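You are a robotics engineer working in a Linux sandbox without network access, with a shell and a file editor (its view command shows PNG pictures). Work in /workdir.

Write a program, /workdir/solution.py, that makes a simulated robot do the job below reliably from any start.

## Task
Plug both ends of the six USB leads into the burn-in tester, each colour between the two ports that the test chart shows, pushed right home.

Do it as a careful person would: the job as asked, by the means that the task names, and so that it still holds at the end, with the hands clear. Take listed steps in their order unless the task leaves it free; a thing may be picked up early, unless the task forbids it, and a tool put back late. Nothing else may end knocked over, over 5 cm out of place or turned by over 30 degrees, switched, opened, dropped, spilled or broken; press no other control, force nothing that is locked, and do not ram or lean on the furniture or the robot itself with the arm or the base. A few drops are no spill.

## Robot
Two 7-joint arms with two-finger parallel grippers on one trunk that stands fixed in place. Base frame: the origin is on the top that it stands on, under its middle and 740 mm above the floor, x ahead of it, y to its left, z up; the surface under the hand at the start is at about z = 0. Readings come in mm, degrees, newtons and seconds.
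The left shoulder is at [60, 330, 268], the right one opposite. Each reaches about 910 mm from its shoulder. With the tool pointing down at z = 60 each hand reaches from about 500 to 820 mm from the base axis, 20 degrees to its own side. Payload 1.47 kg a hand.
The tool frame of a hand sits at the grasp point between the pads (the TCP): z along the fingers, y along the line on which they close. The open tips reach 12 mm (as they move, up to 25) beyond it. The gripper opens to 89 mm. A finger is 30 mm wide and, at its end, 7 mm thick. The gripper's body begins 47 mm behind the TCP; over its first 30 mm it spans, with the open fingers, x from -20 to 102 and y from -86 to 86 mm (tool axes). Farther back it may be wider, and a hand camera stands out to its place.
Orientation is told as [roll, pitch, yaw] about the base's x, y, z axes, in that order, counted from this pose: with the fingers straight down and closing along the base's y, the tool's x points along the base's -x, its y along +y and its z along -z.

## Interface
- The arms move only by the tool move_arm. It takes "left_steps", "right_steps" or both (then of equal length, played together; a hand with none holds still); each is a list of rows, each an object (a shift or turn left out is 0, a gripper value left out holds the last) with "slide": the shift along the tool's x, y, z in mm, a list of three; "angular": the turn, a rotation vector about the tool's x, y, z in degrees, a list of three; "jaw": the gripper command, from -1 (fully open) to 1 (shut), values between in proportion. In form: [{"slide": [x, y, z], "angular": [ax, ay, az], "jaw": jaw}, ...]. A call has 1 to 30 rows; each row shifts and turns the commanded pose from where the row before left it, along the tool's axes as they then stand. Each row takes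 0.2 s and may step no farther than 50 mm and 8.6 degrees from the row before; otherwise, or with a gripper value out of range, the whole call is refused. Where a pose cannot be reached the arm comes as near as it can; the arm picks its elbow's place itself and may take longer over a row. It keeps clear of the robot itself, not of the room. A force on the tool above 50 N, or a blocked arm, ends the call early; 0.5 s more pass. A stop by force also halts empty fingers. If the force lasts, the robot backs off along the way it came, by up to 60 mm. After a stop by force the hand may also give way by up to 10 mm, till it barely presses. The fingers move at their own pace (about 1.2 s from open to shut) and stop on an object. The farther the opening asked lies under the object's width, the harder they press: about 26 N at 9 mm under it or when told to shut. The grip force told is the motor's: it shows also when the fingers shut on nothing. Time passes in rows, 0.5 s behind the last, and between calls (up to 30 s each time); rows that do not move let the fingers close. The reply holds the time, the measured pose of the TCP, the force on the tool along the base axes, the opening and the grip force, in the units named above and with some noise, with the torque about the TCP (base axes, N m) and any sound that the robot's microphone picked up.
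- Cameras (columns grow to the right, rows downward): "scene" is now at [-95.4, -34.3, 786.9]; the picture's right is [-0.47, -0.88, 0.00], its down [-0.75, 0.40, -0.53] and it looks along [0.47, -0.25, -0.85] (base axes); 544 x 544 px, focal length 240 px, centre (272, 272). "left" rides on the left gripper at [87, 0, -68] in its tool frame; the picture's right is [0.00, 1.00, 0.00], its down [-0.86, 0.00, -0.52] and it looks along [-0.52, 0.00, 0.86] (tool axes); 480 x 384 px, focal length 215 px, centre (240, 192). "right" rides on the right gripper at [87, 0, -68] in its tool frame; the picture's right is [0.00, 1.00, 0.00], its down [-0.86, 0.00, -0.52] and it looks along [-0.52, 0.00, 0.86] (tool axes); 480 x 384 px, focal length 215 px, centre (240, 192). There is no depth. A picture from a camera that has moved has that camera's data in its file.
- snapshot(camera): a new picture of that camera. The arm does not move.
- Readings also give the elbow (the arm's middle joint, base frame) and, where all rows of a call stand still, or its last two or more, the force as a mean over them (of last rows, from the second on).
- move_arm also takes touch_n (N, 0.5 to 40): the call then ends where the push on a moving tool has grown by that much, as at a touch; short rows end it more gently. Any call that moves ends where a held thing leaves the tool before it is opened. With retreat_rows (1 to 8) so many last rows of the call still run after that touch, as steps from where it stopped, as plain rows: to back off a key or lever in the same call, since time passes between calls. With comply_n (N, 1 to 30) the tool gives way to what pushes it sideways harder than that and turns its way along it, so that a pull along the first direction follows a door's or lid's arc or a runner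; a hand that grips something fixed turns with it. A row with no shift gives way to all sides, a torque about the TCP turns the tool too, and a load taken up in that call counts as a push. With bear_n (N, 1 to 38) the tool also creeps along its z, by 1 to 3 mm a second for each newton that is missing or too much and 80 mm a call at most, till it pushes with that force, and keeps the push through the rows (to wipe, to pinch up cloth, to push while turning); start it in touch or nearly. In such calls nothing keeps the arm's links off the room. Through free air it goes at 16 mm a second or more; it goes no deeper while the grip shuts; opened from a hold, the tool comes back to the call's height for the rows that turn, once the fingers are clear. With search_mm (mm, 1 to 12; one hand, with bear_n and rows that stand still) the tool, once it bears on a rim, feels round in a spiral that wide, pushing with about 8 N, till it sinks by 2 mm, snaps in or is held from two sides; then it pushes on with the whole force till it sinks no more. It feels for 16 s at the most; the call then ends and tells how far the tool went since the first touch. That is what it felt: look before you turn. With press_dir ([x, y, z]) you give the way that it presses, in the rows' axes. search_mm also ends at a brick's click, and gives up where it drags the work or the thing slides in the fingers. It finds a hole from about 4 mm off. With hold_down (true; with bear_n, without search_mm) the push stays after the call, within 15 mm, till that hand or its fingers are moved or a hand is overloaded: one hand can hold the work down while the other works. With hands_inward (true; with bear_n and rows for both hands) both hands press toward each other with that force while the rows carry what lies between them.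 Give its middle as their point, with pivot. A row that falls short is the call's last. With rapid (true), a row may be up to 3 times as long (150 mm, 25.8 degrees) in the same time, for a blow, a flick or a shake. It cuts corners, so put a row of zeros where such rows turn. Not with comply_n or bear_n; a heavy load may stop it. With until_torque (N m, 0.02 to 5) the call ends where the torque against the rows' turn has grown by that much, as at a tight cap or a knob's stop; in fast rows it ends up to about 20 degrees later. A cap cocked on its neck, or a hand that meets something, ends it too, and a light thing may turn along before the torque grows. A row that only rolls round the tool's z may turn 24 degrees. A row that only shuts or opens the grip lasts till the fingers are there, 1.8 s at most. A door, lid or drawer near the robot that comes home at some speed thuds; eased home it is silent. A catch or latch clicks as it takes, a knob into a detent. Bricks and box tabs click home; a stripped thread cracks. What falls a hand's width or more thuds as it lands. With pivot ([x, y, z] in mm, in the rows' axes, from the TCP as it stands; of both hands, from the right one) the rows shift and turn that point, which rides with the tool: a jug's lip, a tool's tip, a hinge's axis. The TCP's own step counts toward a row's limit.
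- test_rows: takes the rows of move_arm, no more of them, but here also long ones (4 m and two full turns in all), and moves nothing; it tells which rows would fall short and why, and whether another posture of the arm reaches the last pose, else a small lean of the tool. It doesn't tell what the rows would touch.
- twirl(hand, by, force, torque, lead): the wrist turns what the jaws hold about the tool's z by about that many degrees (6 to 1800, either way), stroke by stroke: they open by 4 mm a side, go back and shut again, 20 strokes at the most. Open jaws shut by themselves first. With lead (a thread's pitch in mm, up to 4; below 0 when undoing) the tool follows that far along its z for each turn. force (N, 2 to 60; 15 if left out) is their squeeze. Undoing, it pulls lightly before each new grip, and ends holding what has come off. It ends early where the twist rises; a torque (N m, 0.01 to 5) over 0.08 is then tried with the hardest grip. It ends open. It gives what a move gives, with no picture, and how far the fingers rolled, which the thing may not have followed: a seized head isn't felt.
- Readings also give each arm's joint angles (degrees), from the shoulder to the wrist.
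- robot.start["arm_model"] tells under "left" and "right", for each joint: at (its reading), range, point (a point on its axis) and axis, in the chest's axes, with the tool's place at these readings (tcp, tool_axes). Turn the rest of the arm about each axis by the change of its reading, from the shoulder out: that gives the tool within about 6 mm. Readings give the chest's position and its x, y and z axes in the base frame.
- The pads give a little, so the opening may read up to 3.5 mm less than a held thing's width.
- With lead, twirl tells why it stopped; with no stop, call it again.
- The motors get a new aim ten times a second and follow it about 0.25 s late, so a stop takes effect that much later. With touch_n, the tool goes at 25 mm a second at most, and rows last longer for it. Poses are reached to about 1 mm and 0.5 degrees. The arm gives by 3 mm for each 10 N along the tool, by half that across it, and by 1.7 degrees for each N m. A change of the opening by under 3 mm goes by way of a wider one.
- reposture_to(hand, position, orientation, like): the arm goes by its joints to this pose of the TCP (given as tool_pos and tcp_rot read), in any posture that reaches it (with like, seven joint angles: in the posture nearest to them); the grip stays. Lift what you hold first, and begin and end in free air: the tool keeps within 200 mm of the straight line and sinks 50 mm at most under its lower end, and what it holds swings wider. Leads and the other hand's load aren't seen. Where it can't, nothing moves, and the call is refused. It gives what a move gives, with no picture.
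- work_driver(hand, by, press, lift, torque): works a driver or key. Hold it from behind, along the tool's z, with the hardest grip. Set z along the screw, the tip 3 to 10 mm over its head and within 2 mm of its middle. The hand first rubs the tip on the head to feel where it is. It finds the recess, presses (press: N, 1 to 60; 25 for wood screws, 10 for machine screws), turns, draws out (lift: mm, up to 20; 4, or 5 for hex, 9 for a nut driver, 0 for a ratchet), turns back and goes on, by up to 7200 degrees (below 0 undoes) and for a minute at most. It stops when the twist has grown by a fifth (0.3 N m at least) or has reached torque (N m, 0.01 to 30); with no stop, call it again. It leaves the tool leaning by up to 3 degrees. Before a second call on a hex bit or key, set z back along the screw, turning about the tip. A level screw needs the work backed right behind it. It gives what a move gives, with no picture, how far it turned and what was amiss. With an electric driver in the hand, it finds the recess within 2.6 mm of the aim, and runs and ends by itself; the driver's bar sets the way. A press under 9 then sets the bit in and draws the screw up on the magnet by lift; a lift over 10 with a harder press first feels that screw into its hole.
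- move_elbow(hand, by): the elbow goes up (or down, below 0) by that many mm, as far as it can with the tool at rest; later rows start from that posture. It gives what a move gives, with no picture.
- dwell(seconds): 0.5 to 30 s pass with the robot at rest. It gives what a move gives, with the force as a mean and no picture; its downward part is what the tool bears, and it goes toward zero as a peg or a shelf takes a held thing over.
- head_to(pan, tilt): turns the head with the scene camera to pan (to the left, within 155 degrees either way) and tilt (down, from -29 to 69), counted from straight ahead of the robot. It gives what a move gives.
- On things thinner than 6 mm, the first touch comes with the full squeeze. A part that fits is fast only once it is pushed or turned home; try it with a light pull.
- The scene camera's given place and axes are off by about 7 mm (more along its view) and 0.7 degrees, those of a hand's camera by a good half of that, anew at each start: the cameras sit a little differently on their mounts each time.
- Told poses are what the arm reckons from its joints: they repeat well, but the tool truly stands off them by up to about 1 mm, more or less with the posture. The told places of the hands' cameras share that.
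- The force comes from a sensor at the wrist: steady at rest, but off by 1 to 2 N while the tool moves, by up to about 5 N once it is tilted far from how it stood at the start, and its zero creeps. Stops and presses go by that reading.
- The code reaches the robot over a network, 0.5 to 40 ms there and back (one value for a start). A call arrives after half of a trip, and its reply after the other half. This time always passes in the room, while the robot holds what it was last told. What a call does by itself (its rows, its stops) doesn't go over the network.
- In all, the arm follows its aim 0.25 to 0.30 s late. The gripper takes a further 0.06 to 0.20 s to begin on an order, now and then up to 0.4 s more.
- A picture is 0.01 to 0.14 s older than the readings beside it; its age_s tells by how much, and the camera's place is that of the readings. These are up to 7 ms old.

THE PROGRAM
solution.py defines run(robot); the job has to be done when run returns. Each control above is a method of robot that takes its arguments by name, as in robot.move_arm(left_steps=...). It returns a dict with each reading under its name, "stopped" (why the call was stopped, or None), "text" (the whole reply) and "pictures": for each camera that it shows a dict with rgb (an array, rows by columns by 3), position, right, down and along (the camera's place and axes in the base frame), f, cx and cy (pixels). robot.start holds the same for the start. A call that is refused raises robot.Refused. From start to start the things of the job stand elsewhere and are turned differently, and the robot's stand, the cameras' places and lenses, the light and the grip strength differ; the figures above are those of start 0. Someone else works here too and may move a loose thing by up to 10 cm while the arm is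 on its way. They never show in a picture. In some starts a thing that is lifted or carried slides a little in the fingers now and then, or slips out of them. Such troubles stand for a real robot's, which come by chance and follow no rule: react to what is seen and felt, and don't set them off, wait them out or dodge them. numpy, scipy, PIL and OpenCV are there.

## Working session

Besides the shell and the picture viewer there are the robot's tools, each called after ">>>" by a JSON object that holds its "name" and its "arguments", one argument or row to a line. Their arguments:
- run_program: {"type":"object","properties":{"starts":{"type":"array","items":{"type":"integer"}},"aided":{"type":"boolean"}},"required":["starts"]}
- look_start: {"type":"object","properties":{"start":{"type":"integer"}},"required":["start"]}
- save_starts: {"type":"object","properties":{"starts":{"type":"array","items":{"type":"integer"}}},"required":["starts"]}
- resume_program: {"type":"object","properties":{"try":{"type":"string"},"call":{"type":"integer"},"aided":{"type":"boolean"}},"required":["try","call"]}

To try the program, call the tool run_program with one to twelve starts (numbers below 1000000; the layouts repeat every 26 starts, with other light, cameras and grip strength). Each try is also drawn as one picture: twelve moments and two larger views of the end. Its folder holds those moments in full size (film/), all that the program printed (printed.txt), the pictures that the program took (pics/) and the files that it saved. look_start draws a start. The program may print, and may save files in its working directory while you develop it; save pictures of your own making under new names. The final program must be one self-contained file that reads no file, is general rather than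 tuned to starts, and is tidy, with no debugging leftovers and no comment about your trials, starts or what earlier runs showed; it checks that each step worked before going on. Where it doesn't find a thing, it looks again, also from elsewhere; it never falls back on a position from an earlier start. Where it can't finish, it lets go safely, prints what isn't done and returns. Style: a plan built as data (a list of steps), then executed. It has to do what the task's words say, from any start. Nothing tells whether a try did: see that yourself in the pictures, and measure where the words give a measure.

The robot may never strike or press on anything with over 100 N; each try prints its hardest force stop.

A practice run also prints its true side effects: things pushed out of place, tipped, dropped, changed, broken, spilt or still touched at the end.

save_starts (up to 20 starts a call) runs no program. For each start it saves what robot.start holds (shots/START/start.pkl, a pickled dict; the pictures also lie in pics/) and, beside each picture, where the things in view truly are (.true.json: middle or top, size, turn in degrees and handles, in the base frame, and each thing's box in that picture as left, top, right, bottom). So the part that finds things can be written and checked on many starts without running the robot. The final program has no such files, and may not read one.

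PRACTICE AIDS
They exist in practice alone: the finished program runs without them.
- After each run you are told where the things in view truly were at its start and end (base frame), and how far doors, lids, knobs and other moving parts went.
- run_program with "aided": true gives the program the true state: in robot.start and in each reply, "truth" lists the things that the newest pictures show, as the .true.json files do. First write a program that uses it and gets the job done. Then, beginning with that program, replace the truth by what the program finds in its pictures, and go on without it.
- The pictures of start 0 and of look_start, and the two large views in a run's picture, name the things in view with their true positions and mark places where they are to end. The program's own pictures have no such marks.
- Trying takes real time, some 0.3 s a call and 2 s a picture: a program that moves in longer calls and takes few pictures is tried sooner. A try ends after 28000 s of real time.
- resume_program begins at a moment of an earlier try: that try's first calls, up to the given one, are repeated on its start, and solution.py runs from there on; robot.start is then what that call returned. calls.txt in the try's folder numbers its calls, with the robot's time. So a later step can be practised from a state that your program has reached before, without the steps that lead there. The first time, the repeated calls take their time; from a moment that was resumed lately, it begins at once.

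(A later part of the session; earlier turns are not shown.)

>>> {"name": "run_program", "arguments": {
  "starts": [4,9,0],
  "aided": true
}}

```text
start 4: the program crashed; ended at 99 s after 69 calls; force stops 0; side effects: none; picture: runs/030_start4/film.png
truly, at the start (base frame, mm): red usb lead middle [269.0, -394.0, 2.0]; red wide plug middle [408.0, -364.0, 4.0], turned -78.0 degrees; red slim plug middle [133.0, -424.0, 4.0], turned -78.0 degrees; yellow usb lead middle [227.0, -697.0, 3.0]; yellow wide plug middle [369.0, -682.0, 4.0], turned -86.0 degrees; yellow slim plug middle [89.0, -717.0, 4.0], turned -82.0 degrees; green usb lead middle [220.0, -172.0, 2.0]; green wide plug middle [363.0, -174.0, 4.0], turned -91.0 degrees; green slim plug middle [81.0, -171.0, 4.0], turned -91.0 degrees; blue usb lead middle [189.0, -693.0, 2.0]; blue wide plug middle [320.0, -746.0, 4.0], turned -108.0 degrees; blue slim plug middle [59.0, -647.0, 4.0], turned -100.0 degrees; white usb lead middle [178.0, -242.0, 2.0]; white wide plug middle [320.0, -235.0, 4.0], turned -87.0 degrees; white slim plug middle [38.0, -250.0, 4.0], turned -87.0 degrees; black usb lead middle [284.0, -563.0, 2.0]
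truly, at the end (base frame, mm): red usb lead middle [276.0, -454.0, 2.0]; red wide plug middle [388.0, -386.0, 4.0], turned -40.0 degrees; red slim plug middle [144.0, -441.0, 4.0], turned -114.0 degrees; yellow usb lead middle [227.0, -697.0, 3.0]; yellow slim plug middle [89.0, -717.0, 4.0], turned -82.0 degrees; green usb lead middle [220.0, -172.0, 2.0]; green wide plug middle [363.0, -174.0, 4.0], turned -91.0 degrees; green slim plug middle [81.0, -171.0, 4.0], turned -91.0 degrees; blue usb lead middle [189.0, -693.0, 2.0]; blue wide plug middle [320.0, -746.0, 4.0], turned -108.0 degrees; blue slim plug middle [59.0, -647.0, 4.0], turned -100.0 degrees; white usb lead middle [178.0, -242.0, 2.0]; white wide plug middle [320.0, -235.0, 4.0], turned -87.0 degrees; white slim plug middle [38.0, -250.0, 4.0], turned -87.0 degrees; black usb lead middle [285.0, -567.0, 2.0]; black wide plug middle [427.0, -569.0, 4.0], turned -91.0 degrees
pp
  STOP 99 move_arm stopped in row 2 (left hand): the arm was blocked (arm near the other arm); the commanded pose is now the measured one [253.3, -597.9, 278.8] [-39, -21, -6, 128, -13, 83, -42] [0.1, -0.1, 0.0]
Traceback (most recent call last):
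  File "solution.py", line 2121, in run
    try: move_tester(b,Pose(T.out(u*X),b.room.tester.R))
         ~~~~~~~~~~~^^^^^^^^^^^^^^^^^^^^^^^^^^^^^^^^^^^^
  File "solution.py", line 1605, in move_tester
    left.move(left.aim.shifted(220 * Z), upright)
    ~~~~~~~~~^^^^^^^^^^^^^^^^^^^^^^^^^^^^^^^^^^^^
  File "solution.py", line 714, in move
    self._note(self.robot.move_arm(left_steps=self.rows(poses[i:i + 30])), poses[i:i + 30][-1])
    ~~~~~~~~~~^^^^^^^^^^^^^^^^^^^^^^^^^^^^^^^^^^^^^^^^^^^^^^^^^^^^^^^^^^^^^^^^^^^^^^^^^^^^^^^^^
  File "solution.py", line 706, in _note
    raise Trouble(f"the left arm fell short of its way ({stopped or 'out of reach'})")
<run_path>.Trouble: the left arm fell short of its way (stopped in row 1 (right hand): the arm was blocked (upper arm on the other arm); the commanded pose is now the measured one)

During handling of the above exception, another exception occurred:

Traceback (most recent call last):
  File "solution.py", line 2123, in run
    print(repr(e)[:100]); b.arm.rise(280); b.check_tester()
                                           ~~~~~~~~~~~~~~^^
  File "solution.py", line 1427, in check_tester
    views += self.photograph([sight(known.p, far, facing, slant)] for far in (220, 300, 360) for facing in facings for slant in (-15, -30))
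             ~~~~~~~~~~~~~~~^^^^^^^^^^^^^^^^^^^^^^^^^^^^^^^^^^^^^^^^^^^^^^^^^^^^^^^^^^^^^^^^^^^^^^^^^^^^^^^^^^^^^^^^^^^^^^^^^^^^^^^^^^^^^^^
  File "solution.py", line 1326, in photograph
    self.arm.go(poses[0], (poses, replace(self.room, shy=True)))
    ~~~~~~~~~~~^^^^^^^^^^^^^^^^^^^^^^^^^^^^^^^^^^^^^^^^^^^^^^^^^
  File "solution.py", line 625, in go
    return self.move(*way, mm=48, settle=2)
           ~~~~~~~~~^^^^^^^^^^^^^^^^^^^^^^^
  File "solution.py", line 511, in move
    raise Trouble(f"the arm fell short of its way ({stopped or 'out of reach'})")
<run_path>.Trouble: the arm fell short of its way (stopped in row 2 (left hand): the arm was blocked (arm near the other arm); the commanded pose is now the measured one)

start 9: the program ran to its end; ended at 288 s after 191 calls; force stops 0; side effects: none; picture: runs/030_start9/film.png
truly, at the start (base frame, mm): red usb lead middle [302.0, -106.0, 2.0]; red wide plug middle [442.0, -80.0, 4.0], turned -80.0 degrees; red slim plug middle [165.0, -131.0, 4.0], turned -80.0 degrees; yellow usb lead middle [278.0, -405.0, 4.0]; yellow wide plug middle [408.0, -347.0, 4.0], turned -69.0 degrees; green usb lead middle [294.0, 66.0, 2.0]; green wide plug middle [431.0, 103.0, 4.0], turned -75.0 degrees; green slim plug middle [159.0, 29.0, 4.0], turned -75.0 degrees; blue usb lead middle [311.0, -402.0, 2.0]; blue wide plug middle [451.0, -424.0, 4.0], turned -93.0 degrees; white usb lead middle [463.0, 17.0, 2.0]; white wide plug middle [604.0, 37.0, 4.0], turned -82.0 degrees; white slim plug middle [325.0, -3.0, 4.0], turned -82.0 degrees; black usb lead middle [307.0, -289.0, 2.0]; black wide plug middle [443.0, -248.0, 4.0], turned -73.0 degrees; black slim plug middle [174.0, -329.0,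 4.0], turned -74.0 degrees
truly, at the end (base frame, mm): red usb lead middle [302.0, 23.0, 2.0]; red wide plug middle [426.0, -22.0, 4.0], turned -135.0 degrees; red slim plug middle [181.0, -22.0, 4.0], turned -51.0 degrees; yellow usb lead middle [279.0, -403.0, 4.0]; yellow wide plug middle [409.0, -346.0, 4.0], turned -69.0 degrees; green usb lead middle [294.0, 66.0, 2.0]; green wide plug middle [431.0, 103.0, 4.0], turned -75.0 degrees; green slim plug middle [159.0, 29.0, 4.0], turned -75.0 degrees; blue usb lead middle [311.0, -402.0, 2.0]; blue wide plug middle [451.0, -424.0, 4.0], turned -93.0 degrees; blue slim plug middle [175.0, -373.0, 4.0], turned -99.0 degrees; white usb lead middle [463.0, 31.0, 2.0]; white wide plug middle [604.0, 37.0, 4.0], turned -82.0 degrees; white slim plug middle [324.0, 44.0, 4.0], turned -99.0 degrees; black usb lead middle [307.0, -288.0, 2.0]; black wide plug middle [444.0, -247.0, 4.0], turned -74.0 degrees

start 0: the program ran to its end; ended at 241 s after 147 calls; force stops 0; side effects: none; picture: runs/030_start0/film.png
truly, at the start (base frame, mm): red usb lead middle [333.0, -276.0, 2.0]; red wide plug middle [476.0, -279.0, 4.0], turned -91.0 degrees; red slim plug middle [194.0, -273.0, 4.0], turned -91.0 degrees; yellow usb lead middle [441.0, -594.0, 2.0]; yellow wide plug middle [577.0, -555.0, 4.0], turned -74.0 degrees; yellow slim plug middle [307.0, -633.0, 4.0], turned -74.0 degrees; green usb lead middle [303.0, -37.0, 2.0]; green wide plug middle [431.0, -99.0, 4.0], turned -116.0 degrees; green slim plug middle [177.0, 23.0, 4.0], turned -116.0 degrees; blue usb lead middle [309.0, -528.0, 2.0]; blue wide plug middle [443.0, -478.0, 4.0], turned -70.0 degrees; white usb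 lead middle [319.0, -139.0, 2.0]; white wide plug middle [460.0, -161.0, 4.0], turned -99.0 degrees; white slim plug middle [182.0, -117.0, 4.0], turned -99.0 degrees; black usb lead middle [308.0, -385.0, 2.0]; black wide plug middle [443.0, -339.0, 5.0], turned -71.0 degrees
truly, at the end (base frame, mm): red usb lead middle [342.0, -176.0, 2.0]; red wide plug middle [465.0, -199.0, 4.0], turned -135.0 degrees; red slim plug middle [232.0, -246.0, 4.0], turned -46.0 degrees; yellow usb lead middle [441.0, -594.0, 2.0]; yellow wide plug middle [577.0, -555.0, 4.0], turned -74.0 degrees; green usb lead middle [303.0, -37.0, 2.0]; green wide plug middle [431.0, -99.0, 4.0], turned -116.0 degrees; green slim plug middle [177.0, 23.0, 4.0], turned -116.0 degrees; blue usb lead middle [310.0, -527.0, 2.0]; blue wide plug middle [444.0, -478.0, 4.0], turned -70.0 degrees; white usb lead middle [320.0, -132.0, 2.0]; white wide plug middle [459.0, -160.0, 4.0], turned -108.0 degrees; white slim plug middle [181.0, -117.0, 4.0], turned -98.0 degrees; black usb lead middle [310.0, -382.0, 2.0]; black wide plug middle [445.0, -338.0, 5.0], turned -76.0 degrees; black slim plug middle [179.0, -430.0, 4.0], turned -71.0 degrees
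  STOP 75 move_arm stopped in row 8 (left hand): the arm was blocked (hand on something outside); the commanded pose is now the measured one [343.7, -534.4, 66.2] [-14, 3, -17, 142, -10, 48, -22] [0.4, -5.2, -2.5]
Trouble('the hands lost the tester')
  STOP 216 move_arm stopped in row 8 (left hand): the arm was blocked (hand on something outside); the commanded pose is now the measured one [348.2, -423.9, 65.4] [-8, -5, -8, 151, -7, 47, -9] [-0.8, -9.4, -4.7]
Trouble('the hands lost the tester')
```

```bash
cd /workdir && ls && wc -l src/*
```

```text
an.py
build.sh
crop.py
dev.py
ed.py
exp.py
exp_carry.py
exp_cycle.py
exp_push.py
harness.py
kin.py
layouts.py
lib.py
logs.py
mkstate.py
mock.py
mont.py
pics
runs
shots
show.py
solution.py
src
start0
state.py
surveys.py
t_c.py
t_cal.py
t_crop.py
t_crop2.py
t_dims.py
t_feas.py
t_g.py
t_h.py
t_hang.py
t_leads.py
t_like.py
t_map.py
t_mock.py
t_plug.py
t_room.py
t_tester.py
tmp
trc.py
truth.py
why.py
   191 src/p1_base.py
   234 src/p2_kin.py
   337 src/p3_arm.py
   133 src/p4_tester.py
    63 src/p5_room.py
   187 src/p6a_leads.py
   158 src/p6b_plugs.py
   174 src/p7_survey.py
   145 src/p8a_tester.py
    96 src/p8b_drag.py
   279 src/p8c_plugging.py
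    68 src/p9_plan.py
  2065 total
```

```bash
cd /workdir && for s in 4 9 0; do echo == $s; cat runs/030_start$s/notes.txt | cut -c1-260; done; cat exp.py
```

```text
== 4
carry 110 26
  [-2.  4.] [-5.  2.] [-21.  25.] 0.0 [0.0, 55.0] 
  [-2.  6.] [3. 8.] [-20.  28.] -0.1 [0.0, 57.0] 
  [-1. 10.] [8. 9.] [-23.  26.] -1.7 [-1.0, 60.0] 
  [ 3. 12.] [12. 10.] [-26.  26.] -2.1 [-1.0, 63.0] 
  [10. 13.] [12. 11.] [-25.  25.] -1.6 [-1.0, 64.0] 
  [16. 14.] [12. 12.] [-26.  26.] -1.4 [-1.0, 65.0] 
  [18. 12.] [ 9. 12.] [-27.  24.] -1.4 [-1.0, 62.0] 
  [18. 13.] [ 6. 11.] [-26.  23.] -1.1 [-1.0, 62.0] 
  [18. 14.] [ 4. 11.] [-34.  23.] -1.0 [1.0, 52.0] 
  [18. 14.] [-4.  1.] [-31.  20.] -0.5 [1.0, 52.0] 
== 9
carry 110 26
  [-2.  1.] [-7. -2.] [-21.  32.] 0.0 None 
  [-2.  2.] [6. 5.] [-23.  29.] -1.5 None 
  [1. 5.] [13. 10.] [-26.  26.] -2.4 None 
  [7. 8.] [14. 11.] [-27.  27.] -2.8 None 
  [15. 13.] [14. 11.] [-27.  27.] -2.4 None 
  [15. 14.] [13. 11.] [-28.  28.] -2.8 None 
  [15. 14.] [13. 11.] [-28.  28.] -2.8 None 
  [15. 13.] [13. 11.] [-28.  28.] -2.6 None 
  [9. 8.] [13. 11.] [-28.  27.] -3.0 None 
  [7. 4.] [ 0. 10.] [-30.  29.] -2.4 None 
  [7. 2.] [2. 1.] [-28.  23.] -1.8 None 
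carried [-2.   0.7  0.2] 1
carry -70 24
  [-1.  1.] [-6.  4.] [-19.  30.] 0.0 None 
  [-1.  3.] [4. 8.] [-20.  27.] -1.0 None 
  [0. 6.] [11.  9.] [-23.  25.] -2.2 None 
  [ 6. 10.] [12. 11.] [-24.  23.] -2.2 None 
  [13. 13.] [13. 11.] [-25.  25.] -2.4 None 
  [14. 14.] [12. 11.] [-24.  24.] -2.3 None 
  [14. 14.] [12. 11.] [-24.  25.] -1.9 None 
  [14. 14.] [10. 10.] [-23.  25.] -1.7 None 
  [14. 13.] [ 9. 10.] [-23.  25.] -1.5 None 
  [14. 14.] [ 9. 10.] [-22.  25.] -1.5 None 
  [13. 11.] [-8.  6.] [-25.  26.] -0.7 None 
  [13.  6.] [-6.  9.] [-22.  26.] -0.4 None 
  [13.  3.] [-6.  5.] [-21.  29.] 0.1 None 
  [13.  1.] [-6.  6.] [-20.  30.] 0.1 None 
  [13.  1.] [-6. -7.] [-21.  30.] -0.1 None 
carried [ 0.5 -1.3 -0.2] 1
carry 0 28
  [-1.  0.] [-8. -2.] [-21.  35.] 0.0 None 
  [-0.  0.] [3. 6.] [-24.  32.] -0.8 None 
  [2. 3.] [13. 10.] [-28.  28.] -2.0 None 
  [8. 7.] [14. 10.] [-30.  30.] -2.4 None 
  [16. 11.] [14. 10.] [-30.  29.] -2.1 None 
  [15. 14.] [13. 10.] [-29.  29.] -2.6 None 
  [15. 14.] [13. 10.] [-30.  30.] -2.8 None 
  [8. 9.] [13. 11.] [-29.  29.] -2.6 None 
  [5. 4.] [ 1. 10.] [-32.  30.] -2.3 None 
  [5. 0.] [-1.  7.] [-30.  28.] -1.7 None 
  [ 5. -1.] [-1. -4.] [-30.  29.] -1.5 None 
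carried [-3.3 -0.7 -1.2] 1
== 0
carry 110 26
  [-2.  3.] [-7. -0.] [-20.  30.] 0.0 [1.0, 51.0] 
  [-2.  5.] [3. 6.] [-21.  29.] -0.9 None 
  [-2.  7.] [11. 10.] [-24.  26.] -1.9 None 
  [ 2. 11.] [14. 10.] [-26.  26.] -2.6 None 
  [10. 13.] [14. 10.] [-27.  27.] -1.9 None 
  [15. 14.] [14. 10.] [-27.  27.] -1.9 None 
  [14. 13.] [14. 11.] [-26.  26.] -2.1 None 
  [11. 13.] [-1.  2.] [-3.  5.] -0.2 None stopped in row 8 (left hand): the arm was blocked (hand on something outside); the commanded pose is now the measured one
carry -70 24
  [-1.  2.] [-6.  6.] [-17.  27.] 0.0 None 
  [-1.  4.] [1. 8.] [-19.  28.] -1.0 None 
  [-1.  7.] [8. 9.] [-22.  25.] -1.8 None 
  [ 1. 12.] [14. 10.] [-24.  24.] -2.6 None 
  [ 8. 14.] [14. 10.] [-25.  24.] -2.2 None 
  [17. 14.] [14. 10.] [-25.  24.] -2.0 None 
  [15. 14.] [12. 11.] [-25.  25.] -1.8 None 
  [14. 14.] [12. 10.] [-24.  24.] -1.9 None 
  [14. 14.] [11. 10.] [-25.  25.] -2.2 None 
  [13. 14.] [12. 10.] [-25.  25.] -2.0 None 
  [ 9. 10.] [ 5. 10.] [-26.  25.] -1.7 None 
  [8. 5.] [1. 9.] [-25.  24.] -1.4 None 
  [8. 2.] [-1. -2.] [-25.  23.] -1.1 None 
carried [-3.3 -3.5  0.9] 1
carry 0 28
  [-3.  1.] [-10.   3.] [-22.  32.] 0.0 [0.0, 54.0] 
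  [-3.  3.] [2. 7.] [-23.  31.] -0.8 None 
  [-3.  6.] [12. 10.] [-27.  28.] -1.5 None 
  [ 3. 11.] [13. 10.] [-28.  28.] -2.1 None 
  [10. 13.] [14. 10.] [-29.  29.] -1.8 None 
  [14. 14.] [14. 10.] [-28.  28.] -1.8 None 
  [11. 12.] [-2.  4.] [-2. 10.] 0.7 None stopped in row 8 (left hand): the arm was blocked (hand on something outside); the commanded pose is now the measured one
def PEEK(arm):
    arm.look(); return TRUTH.pop('burn-in tester',{}).get('foot_top_z')
def run(robot):
    robot=Spy(robot); b=Bench(robot)
    for f in (b.left.get_ready,b.find_tester,b.calibrate):
        TAG[0]=f.__name__; f()
    TAG[0]='tester'; T=b.room.tester; b.leads={'red':Lead(np.linspace(T.p,T.p+1,69),None)}
    for u,n in ((110,26),(-70,24),(0,28)):
        SQ[0]=n; NOTE('carry',u,n)
        try: move_tester(b,Pose(T.out(u*X),b.room.tester.R))
        except Exception as e:
            print(repr(e)[:100]); b.arm.rise(280); b.check_tester()
```

```bash
cd /workdir && cat src/p8a_tester.py
```

```text
# ---------------------------------------------------------------- moving the tester
# It is too wide for a gripper, so the hands squeeze its ends between them: the right one with the back of a finger,
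# the left one with the pad of one finger while the other finger stands above the tester's top.

def left_opening(tilt):
    return 26 / np.sin(np.radians(tilt))


def end_grips(tester, slants, gap, up=0.0):
    """The poses of the left and the right hand beside the tester's ends, at their slants."""
    (tilt, lean), half = slants, TESTER_SIZE[0] / 2 + gap
    left = tester @ Pose((-half, 0, up - 19), turn(Y, -tilt) @ hand_axes(90)) @ Pose((0, left_opening(tilt) / 2, 1 - FINGER_REACH))
    right = tester @ Pose((half + 3, 0, up - 24 - 0.1 * lean), hand_axes(90, lean)) @ Pose((0, 7, -FINGER_REACH))
    return left @ LeftHand.GRIP.inverse(), right


def carry_ways(bench, goal):
    """The approaches for taking the tester to a pose; the detail is the hands' slants."""
    left, before, after = bench.left, bench.room, replace(bench.room, tester=goal)
    for tilt, lean in product((45, 35, 25), (-15, 0, -30)):
        lefts, rights = zip(*(end_grips(tester, (tilt, lean), 14, up) for tester in (before.tester, goal) for up in (0, 220)))
        bent = min(np.degrees(left.posture(pose)[3]) for pose in lefts) > 62
        if bent and all(replace(before, tester=None).takes_hand(pose @ left.GRIP, left_opening(tilt)) for pose in lefts[::2]):
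            yield Approach(rights[1], [([rights[0]], replace(before, other_arm=left.shape(*lefts[:2]))),
                                       ([rights[2]], replace(before, tester=None)),
                                       ([rights[3]], replace(after, other_arm=left.shape(*lefts[2:])))], (tilt, lean))


class Squeeze:
    """Both hands at the tester's ends. Its arrays have a row for the left hand and one for the right."""

    def __init__(self, bench, newtons):
        self.arm, self.left, self.newtons = bench.arm, bench.left, newtons
        self.start, self.unloaded = self.places, np.array([self.left.force, self.arm.force])
        self.along, self.span = bench.room.tester.R[:, 0], None

    @property
    def places(self):
        return np.array([self.arm.reply[side + "_tool_pos"] for side in ("left", "right")])

    @property
    def rises(self):
        return (self.places - self.start)[:, 2]

    @property
    def loads(self):
        return (self.unloaded - [self.left.force, self.arm.force])[:, 2]

    def _move(self, shifts, rows, **options):
        steps = {side + "_steps": [{"slide": (shift @ read_pose(self.arm.reply, side).R / rows).tolist()}] * rows
                 for side, shift in zip(("left", "right"), shifts)}
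        return self.arm.note(self.arm.robot.move_arm(**steps, **options))

    def step(self, shift, rises, rows):
        stopped = self._move(shift + np.outer(rises, Z), rows, bear_n=self.newtons, hands_inward=True)
        span = (self.places[1] - self.places[0]) @ self.along
        self.span = self.span or span
        NOTE(' ', self.rises.round(), self.loads.round(), (([self.left.force, self.arm.force] - self.unloaded) @ self.along).round(), '%.1f' % (span - self.span), PEEK(self.arm), stopped or '')
        if stopped or span < self.span - 6:
            raise Trouble("the hands lost the tester")

    def lift(self, height):
        for _ in range(9):
            if self.rises.min() > height - 4:
                return
            self.step(0 * X, np.clip(height - self.rises, -5, 5) * (1.5, 0.8), 5)

    def carry(self, shift, height):
        count = 1 + int(norm(shift) / 40)
        for k in range(count):
            rest = ((self.start - self.places).mean(0) + shift * (k + 1) / count) * (1, 1, 0)
            self.step(rest, np.clip(height - self.rises, -5, 5) * (height > 0), 8)

    def set_down(self):
        for _ in range(9):
            if self.loads.max() < 4:
                return
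            self.step(0 * X, -np.clip(self.loads, 0, 10) * (0.8, 0.5), 4)

    def let_go(self):
        """Draws the hands apart till neither bears on anything."""
        self._move(np.outer((-0.5 * self.newtons, 0.3 * self.newtons), self.along), 4)
        for _ in range(4):
            pressing = np.abs(([self.left.force, self.arm.force] - self.unloaded) @ self.along).max() > 3
            self._move(np.outer((-6, 6), self.along), 2)
            if not pressing:
                break
        self.arm.aim, self.left.aim = self.arm.pose, self.left.pose


def squeeze_and_carry(bench, goal, lift):
    """With the hands at the tester's ends: takes it to the goal, just clear of the bench or sliding, and lets go."""
    squeeze, height = Squeeze(bench, SQ[0] if lift else 15), 14.0 * lift
    try:
        squeeze.step(0 * X, (0, 0), 12)
        squeeze.lift(height)
        squeeze.carry(goal.p - bench.room.tester.p, height)
        squeeze.set_down()
    finally:
        squeeze.let_go()
        bench.room.tester = bench.room.tester.shifted((squeeze.places - squeeze.start).mean(0) * (1, 1, 0))


def move_tester(bench, goal):
    """Takes the tester to a pose that is turned as its present one, and measures where it came to stand."""
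    arm, left, room, start = bench.arm, bench.left, bench.room, bench.room.tester
    bench.home = bench.home or start
    lift = any(lead.gap_to(start.part_way(goal, part)) < 10 for lead in bench.leads.values() for part in (0, 0.5, 1))
    arm.grip(0)
    slants = arm.enter(carry_ways(bench, goal))
    left.grip(left_opening(slants[0]))
    above, beside, touching = (end_grips(start, slants, gap, up) for gap, up in ((14, 220), (14, 0), (4, 0)))
    arm.move(beside[1].shifted(45 * Z))
    if arm.move(beside[1], mm=5, touch=6):
        raise Trouble("the hand met something beside the tester")
    drawn_in = left.drawn_in(left.bearing(beside[0]))
    upright = Pose(drawn_in.p - 130 * Z, beside[0].R)
    first, last = left.posture(drawn_in), left.posture(upright)
    turning = [first, np.r_[last[:6], first[6]], last]
    left.swing(drawn_in)
    left.glide(*turning)
    try:
        left.move(above[0], beside[0].shifted(45 * Z))
        left.move(beside[0], mm=10)
        left.move_with_right(touching[0], [touching[1]] * 2, 5)
        squeeze_and_carry(bench, goal, lift)
    finally:
        left.move(left.aim.shifted(220 * Z), upright)
        left.glide(*turning[::-1])
        left.swing(left.drawn_in(left.PARKED))
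    left.grip(24)
    arm.shift(220 * Z)
    bench.stirred = set(bench.loose)
    bench.check_tester()
    NOTE('carried', goal.into(room.tester.p), round(goal.gap(room.tester)[1]))


def put_tester_back(bench):
    for _ in range(3):
        if bench.home is None or bench.home.gap(bench.room.tester)[0] < 20:
            return
        move_tester(bench, Pose(bench.home.p, bench.room.tester.R))
    raise Trouble("the tester is not back in its place")
```

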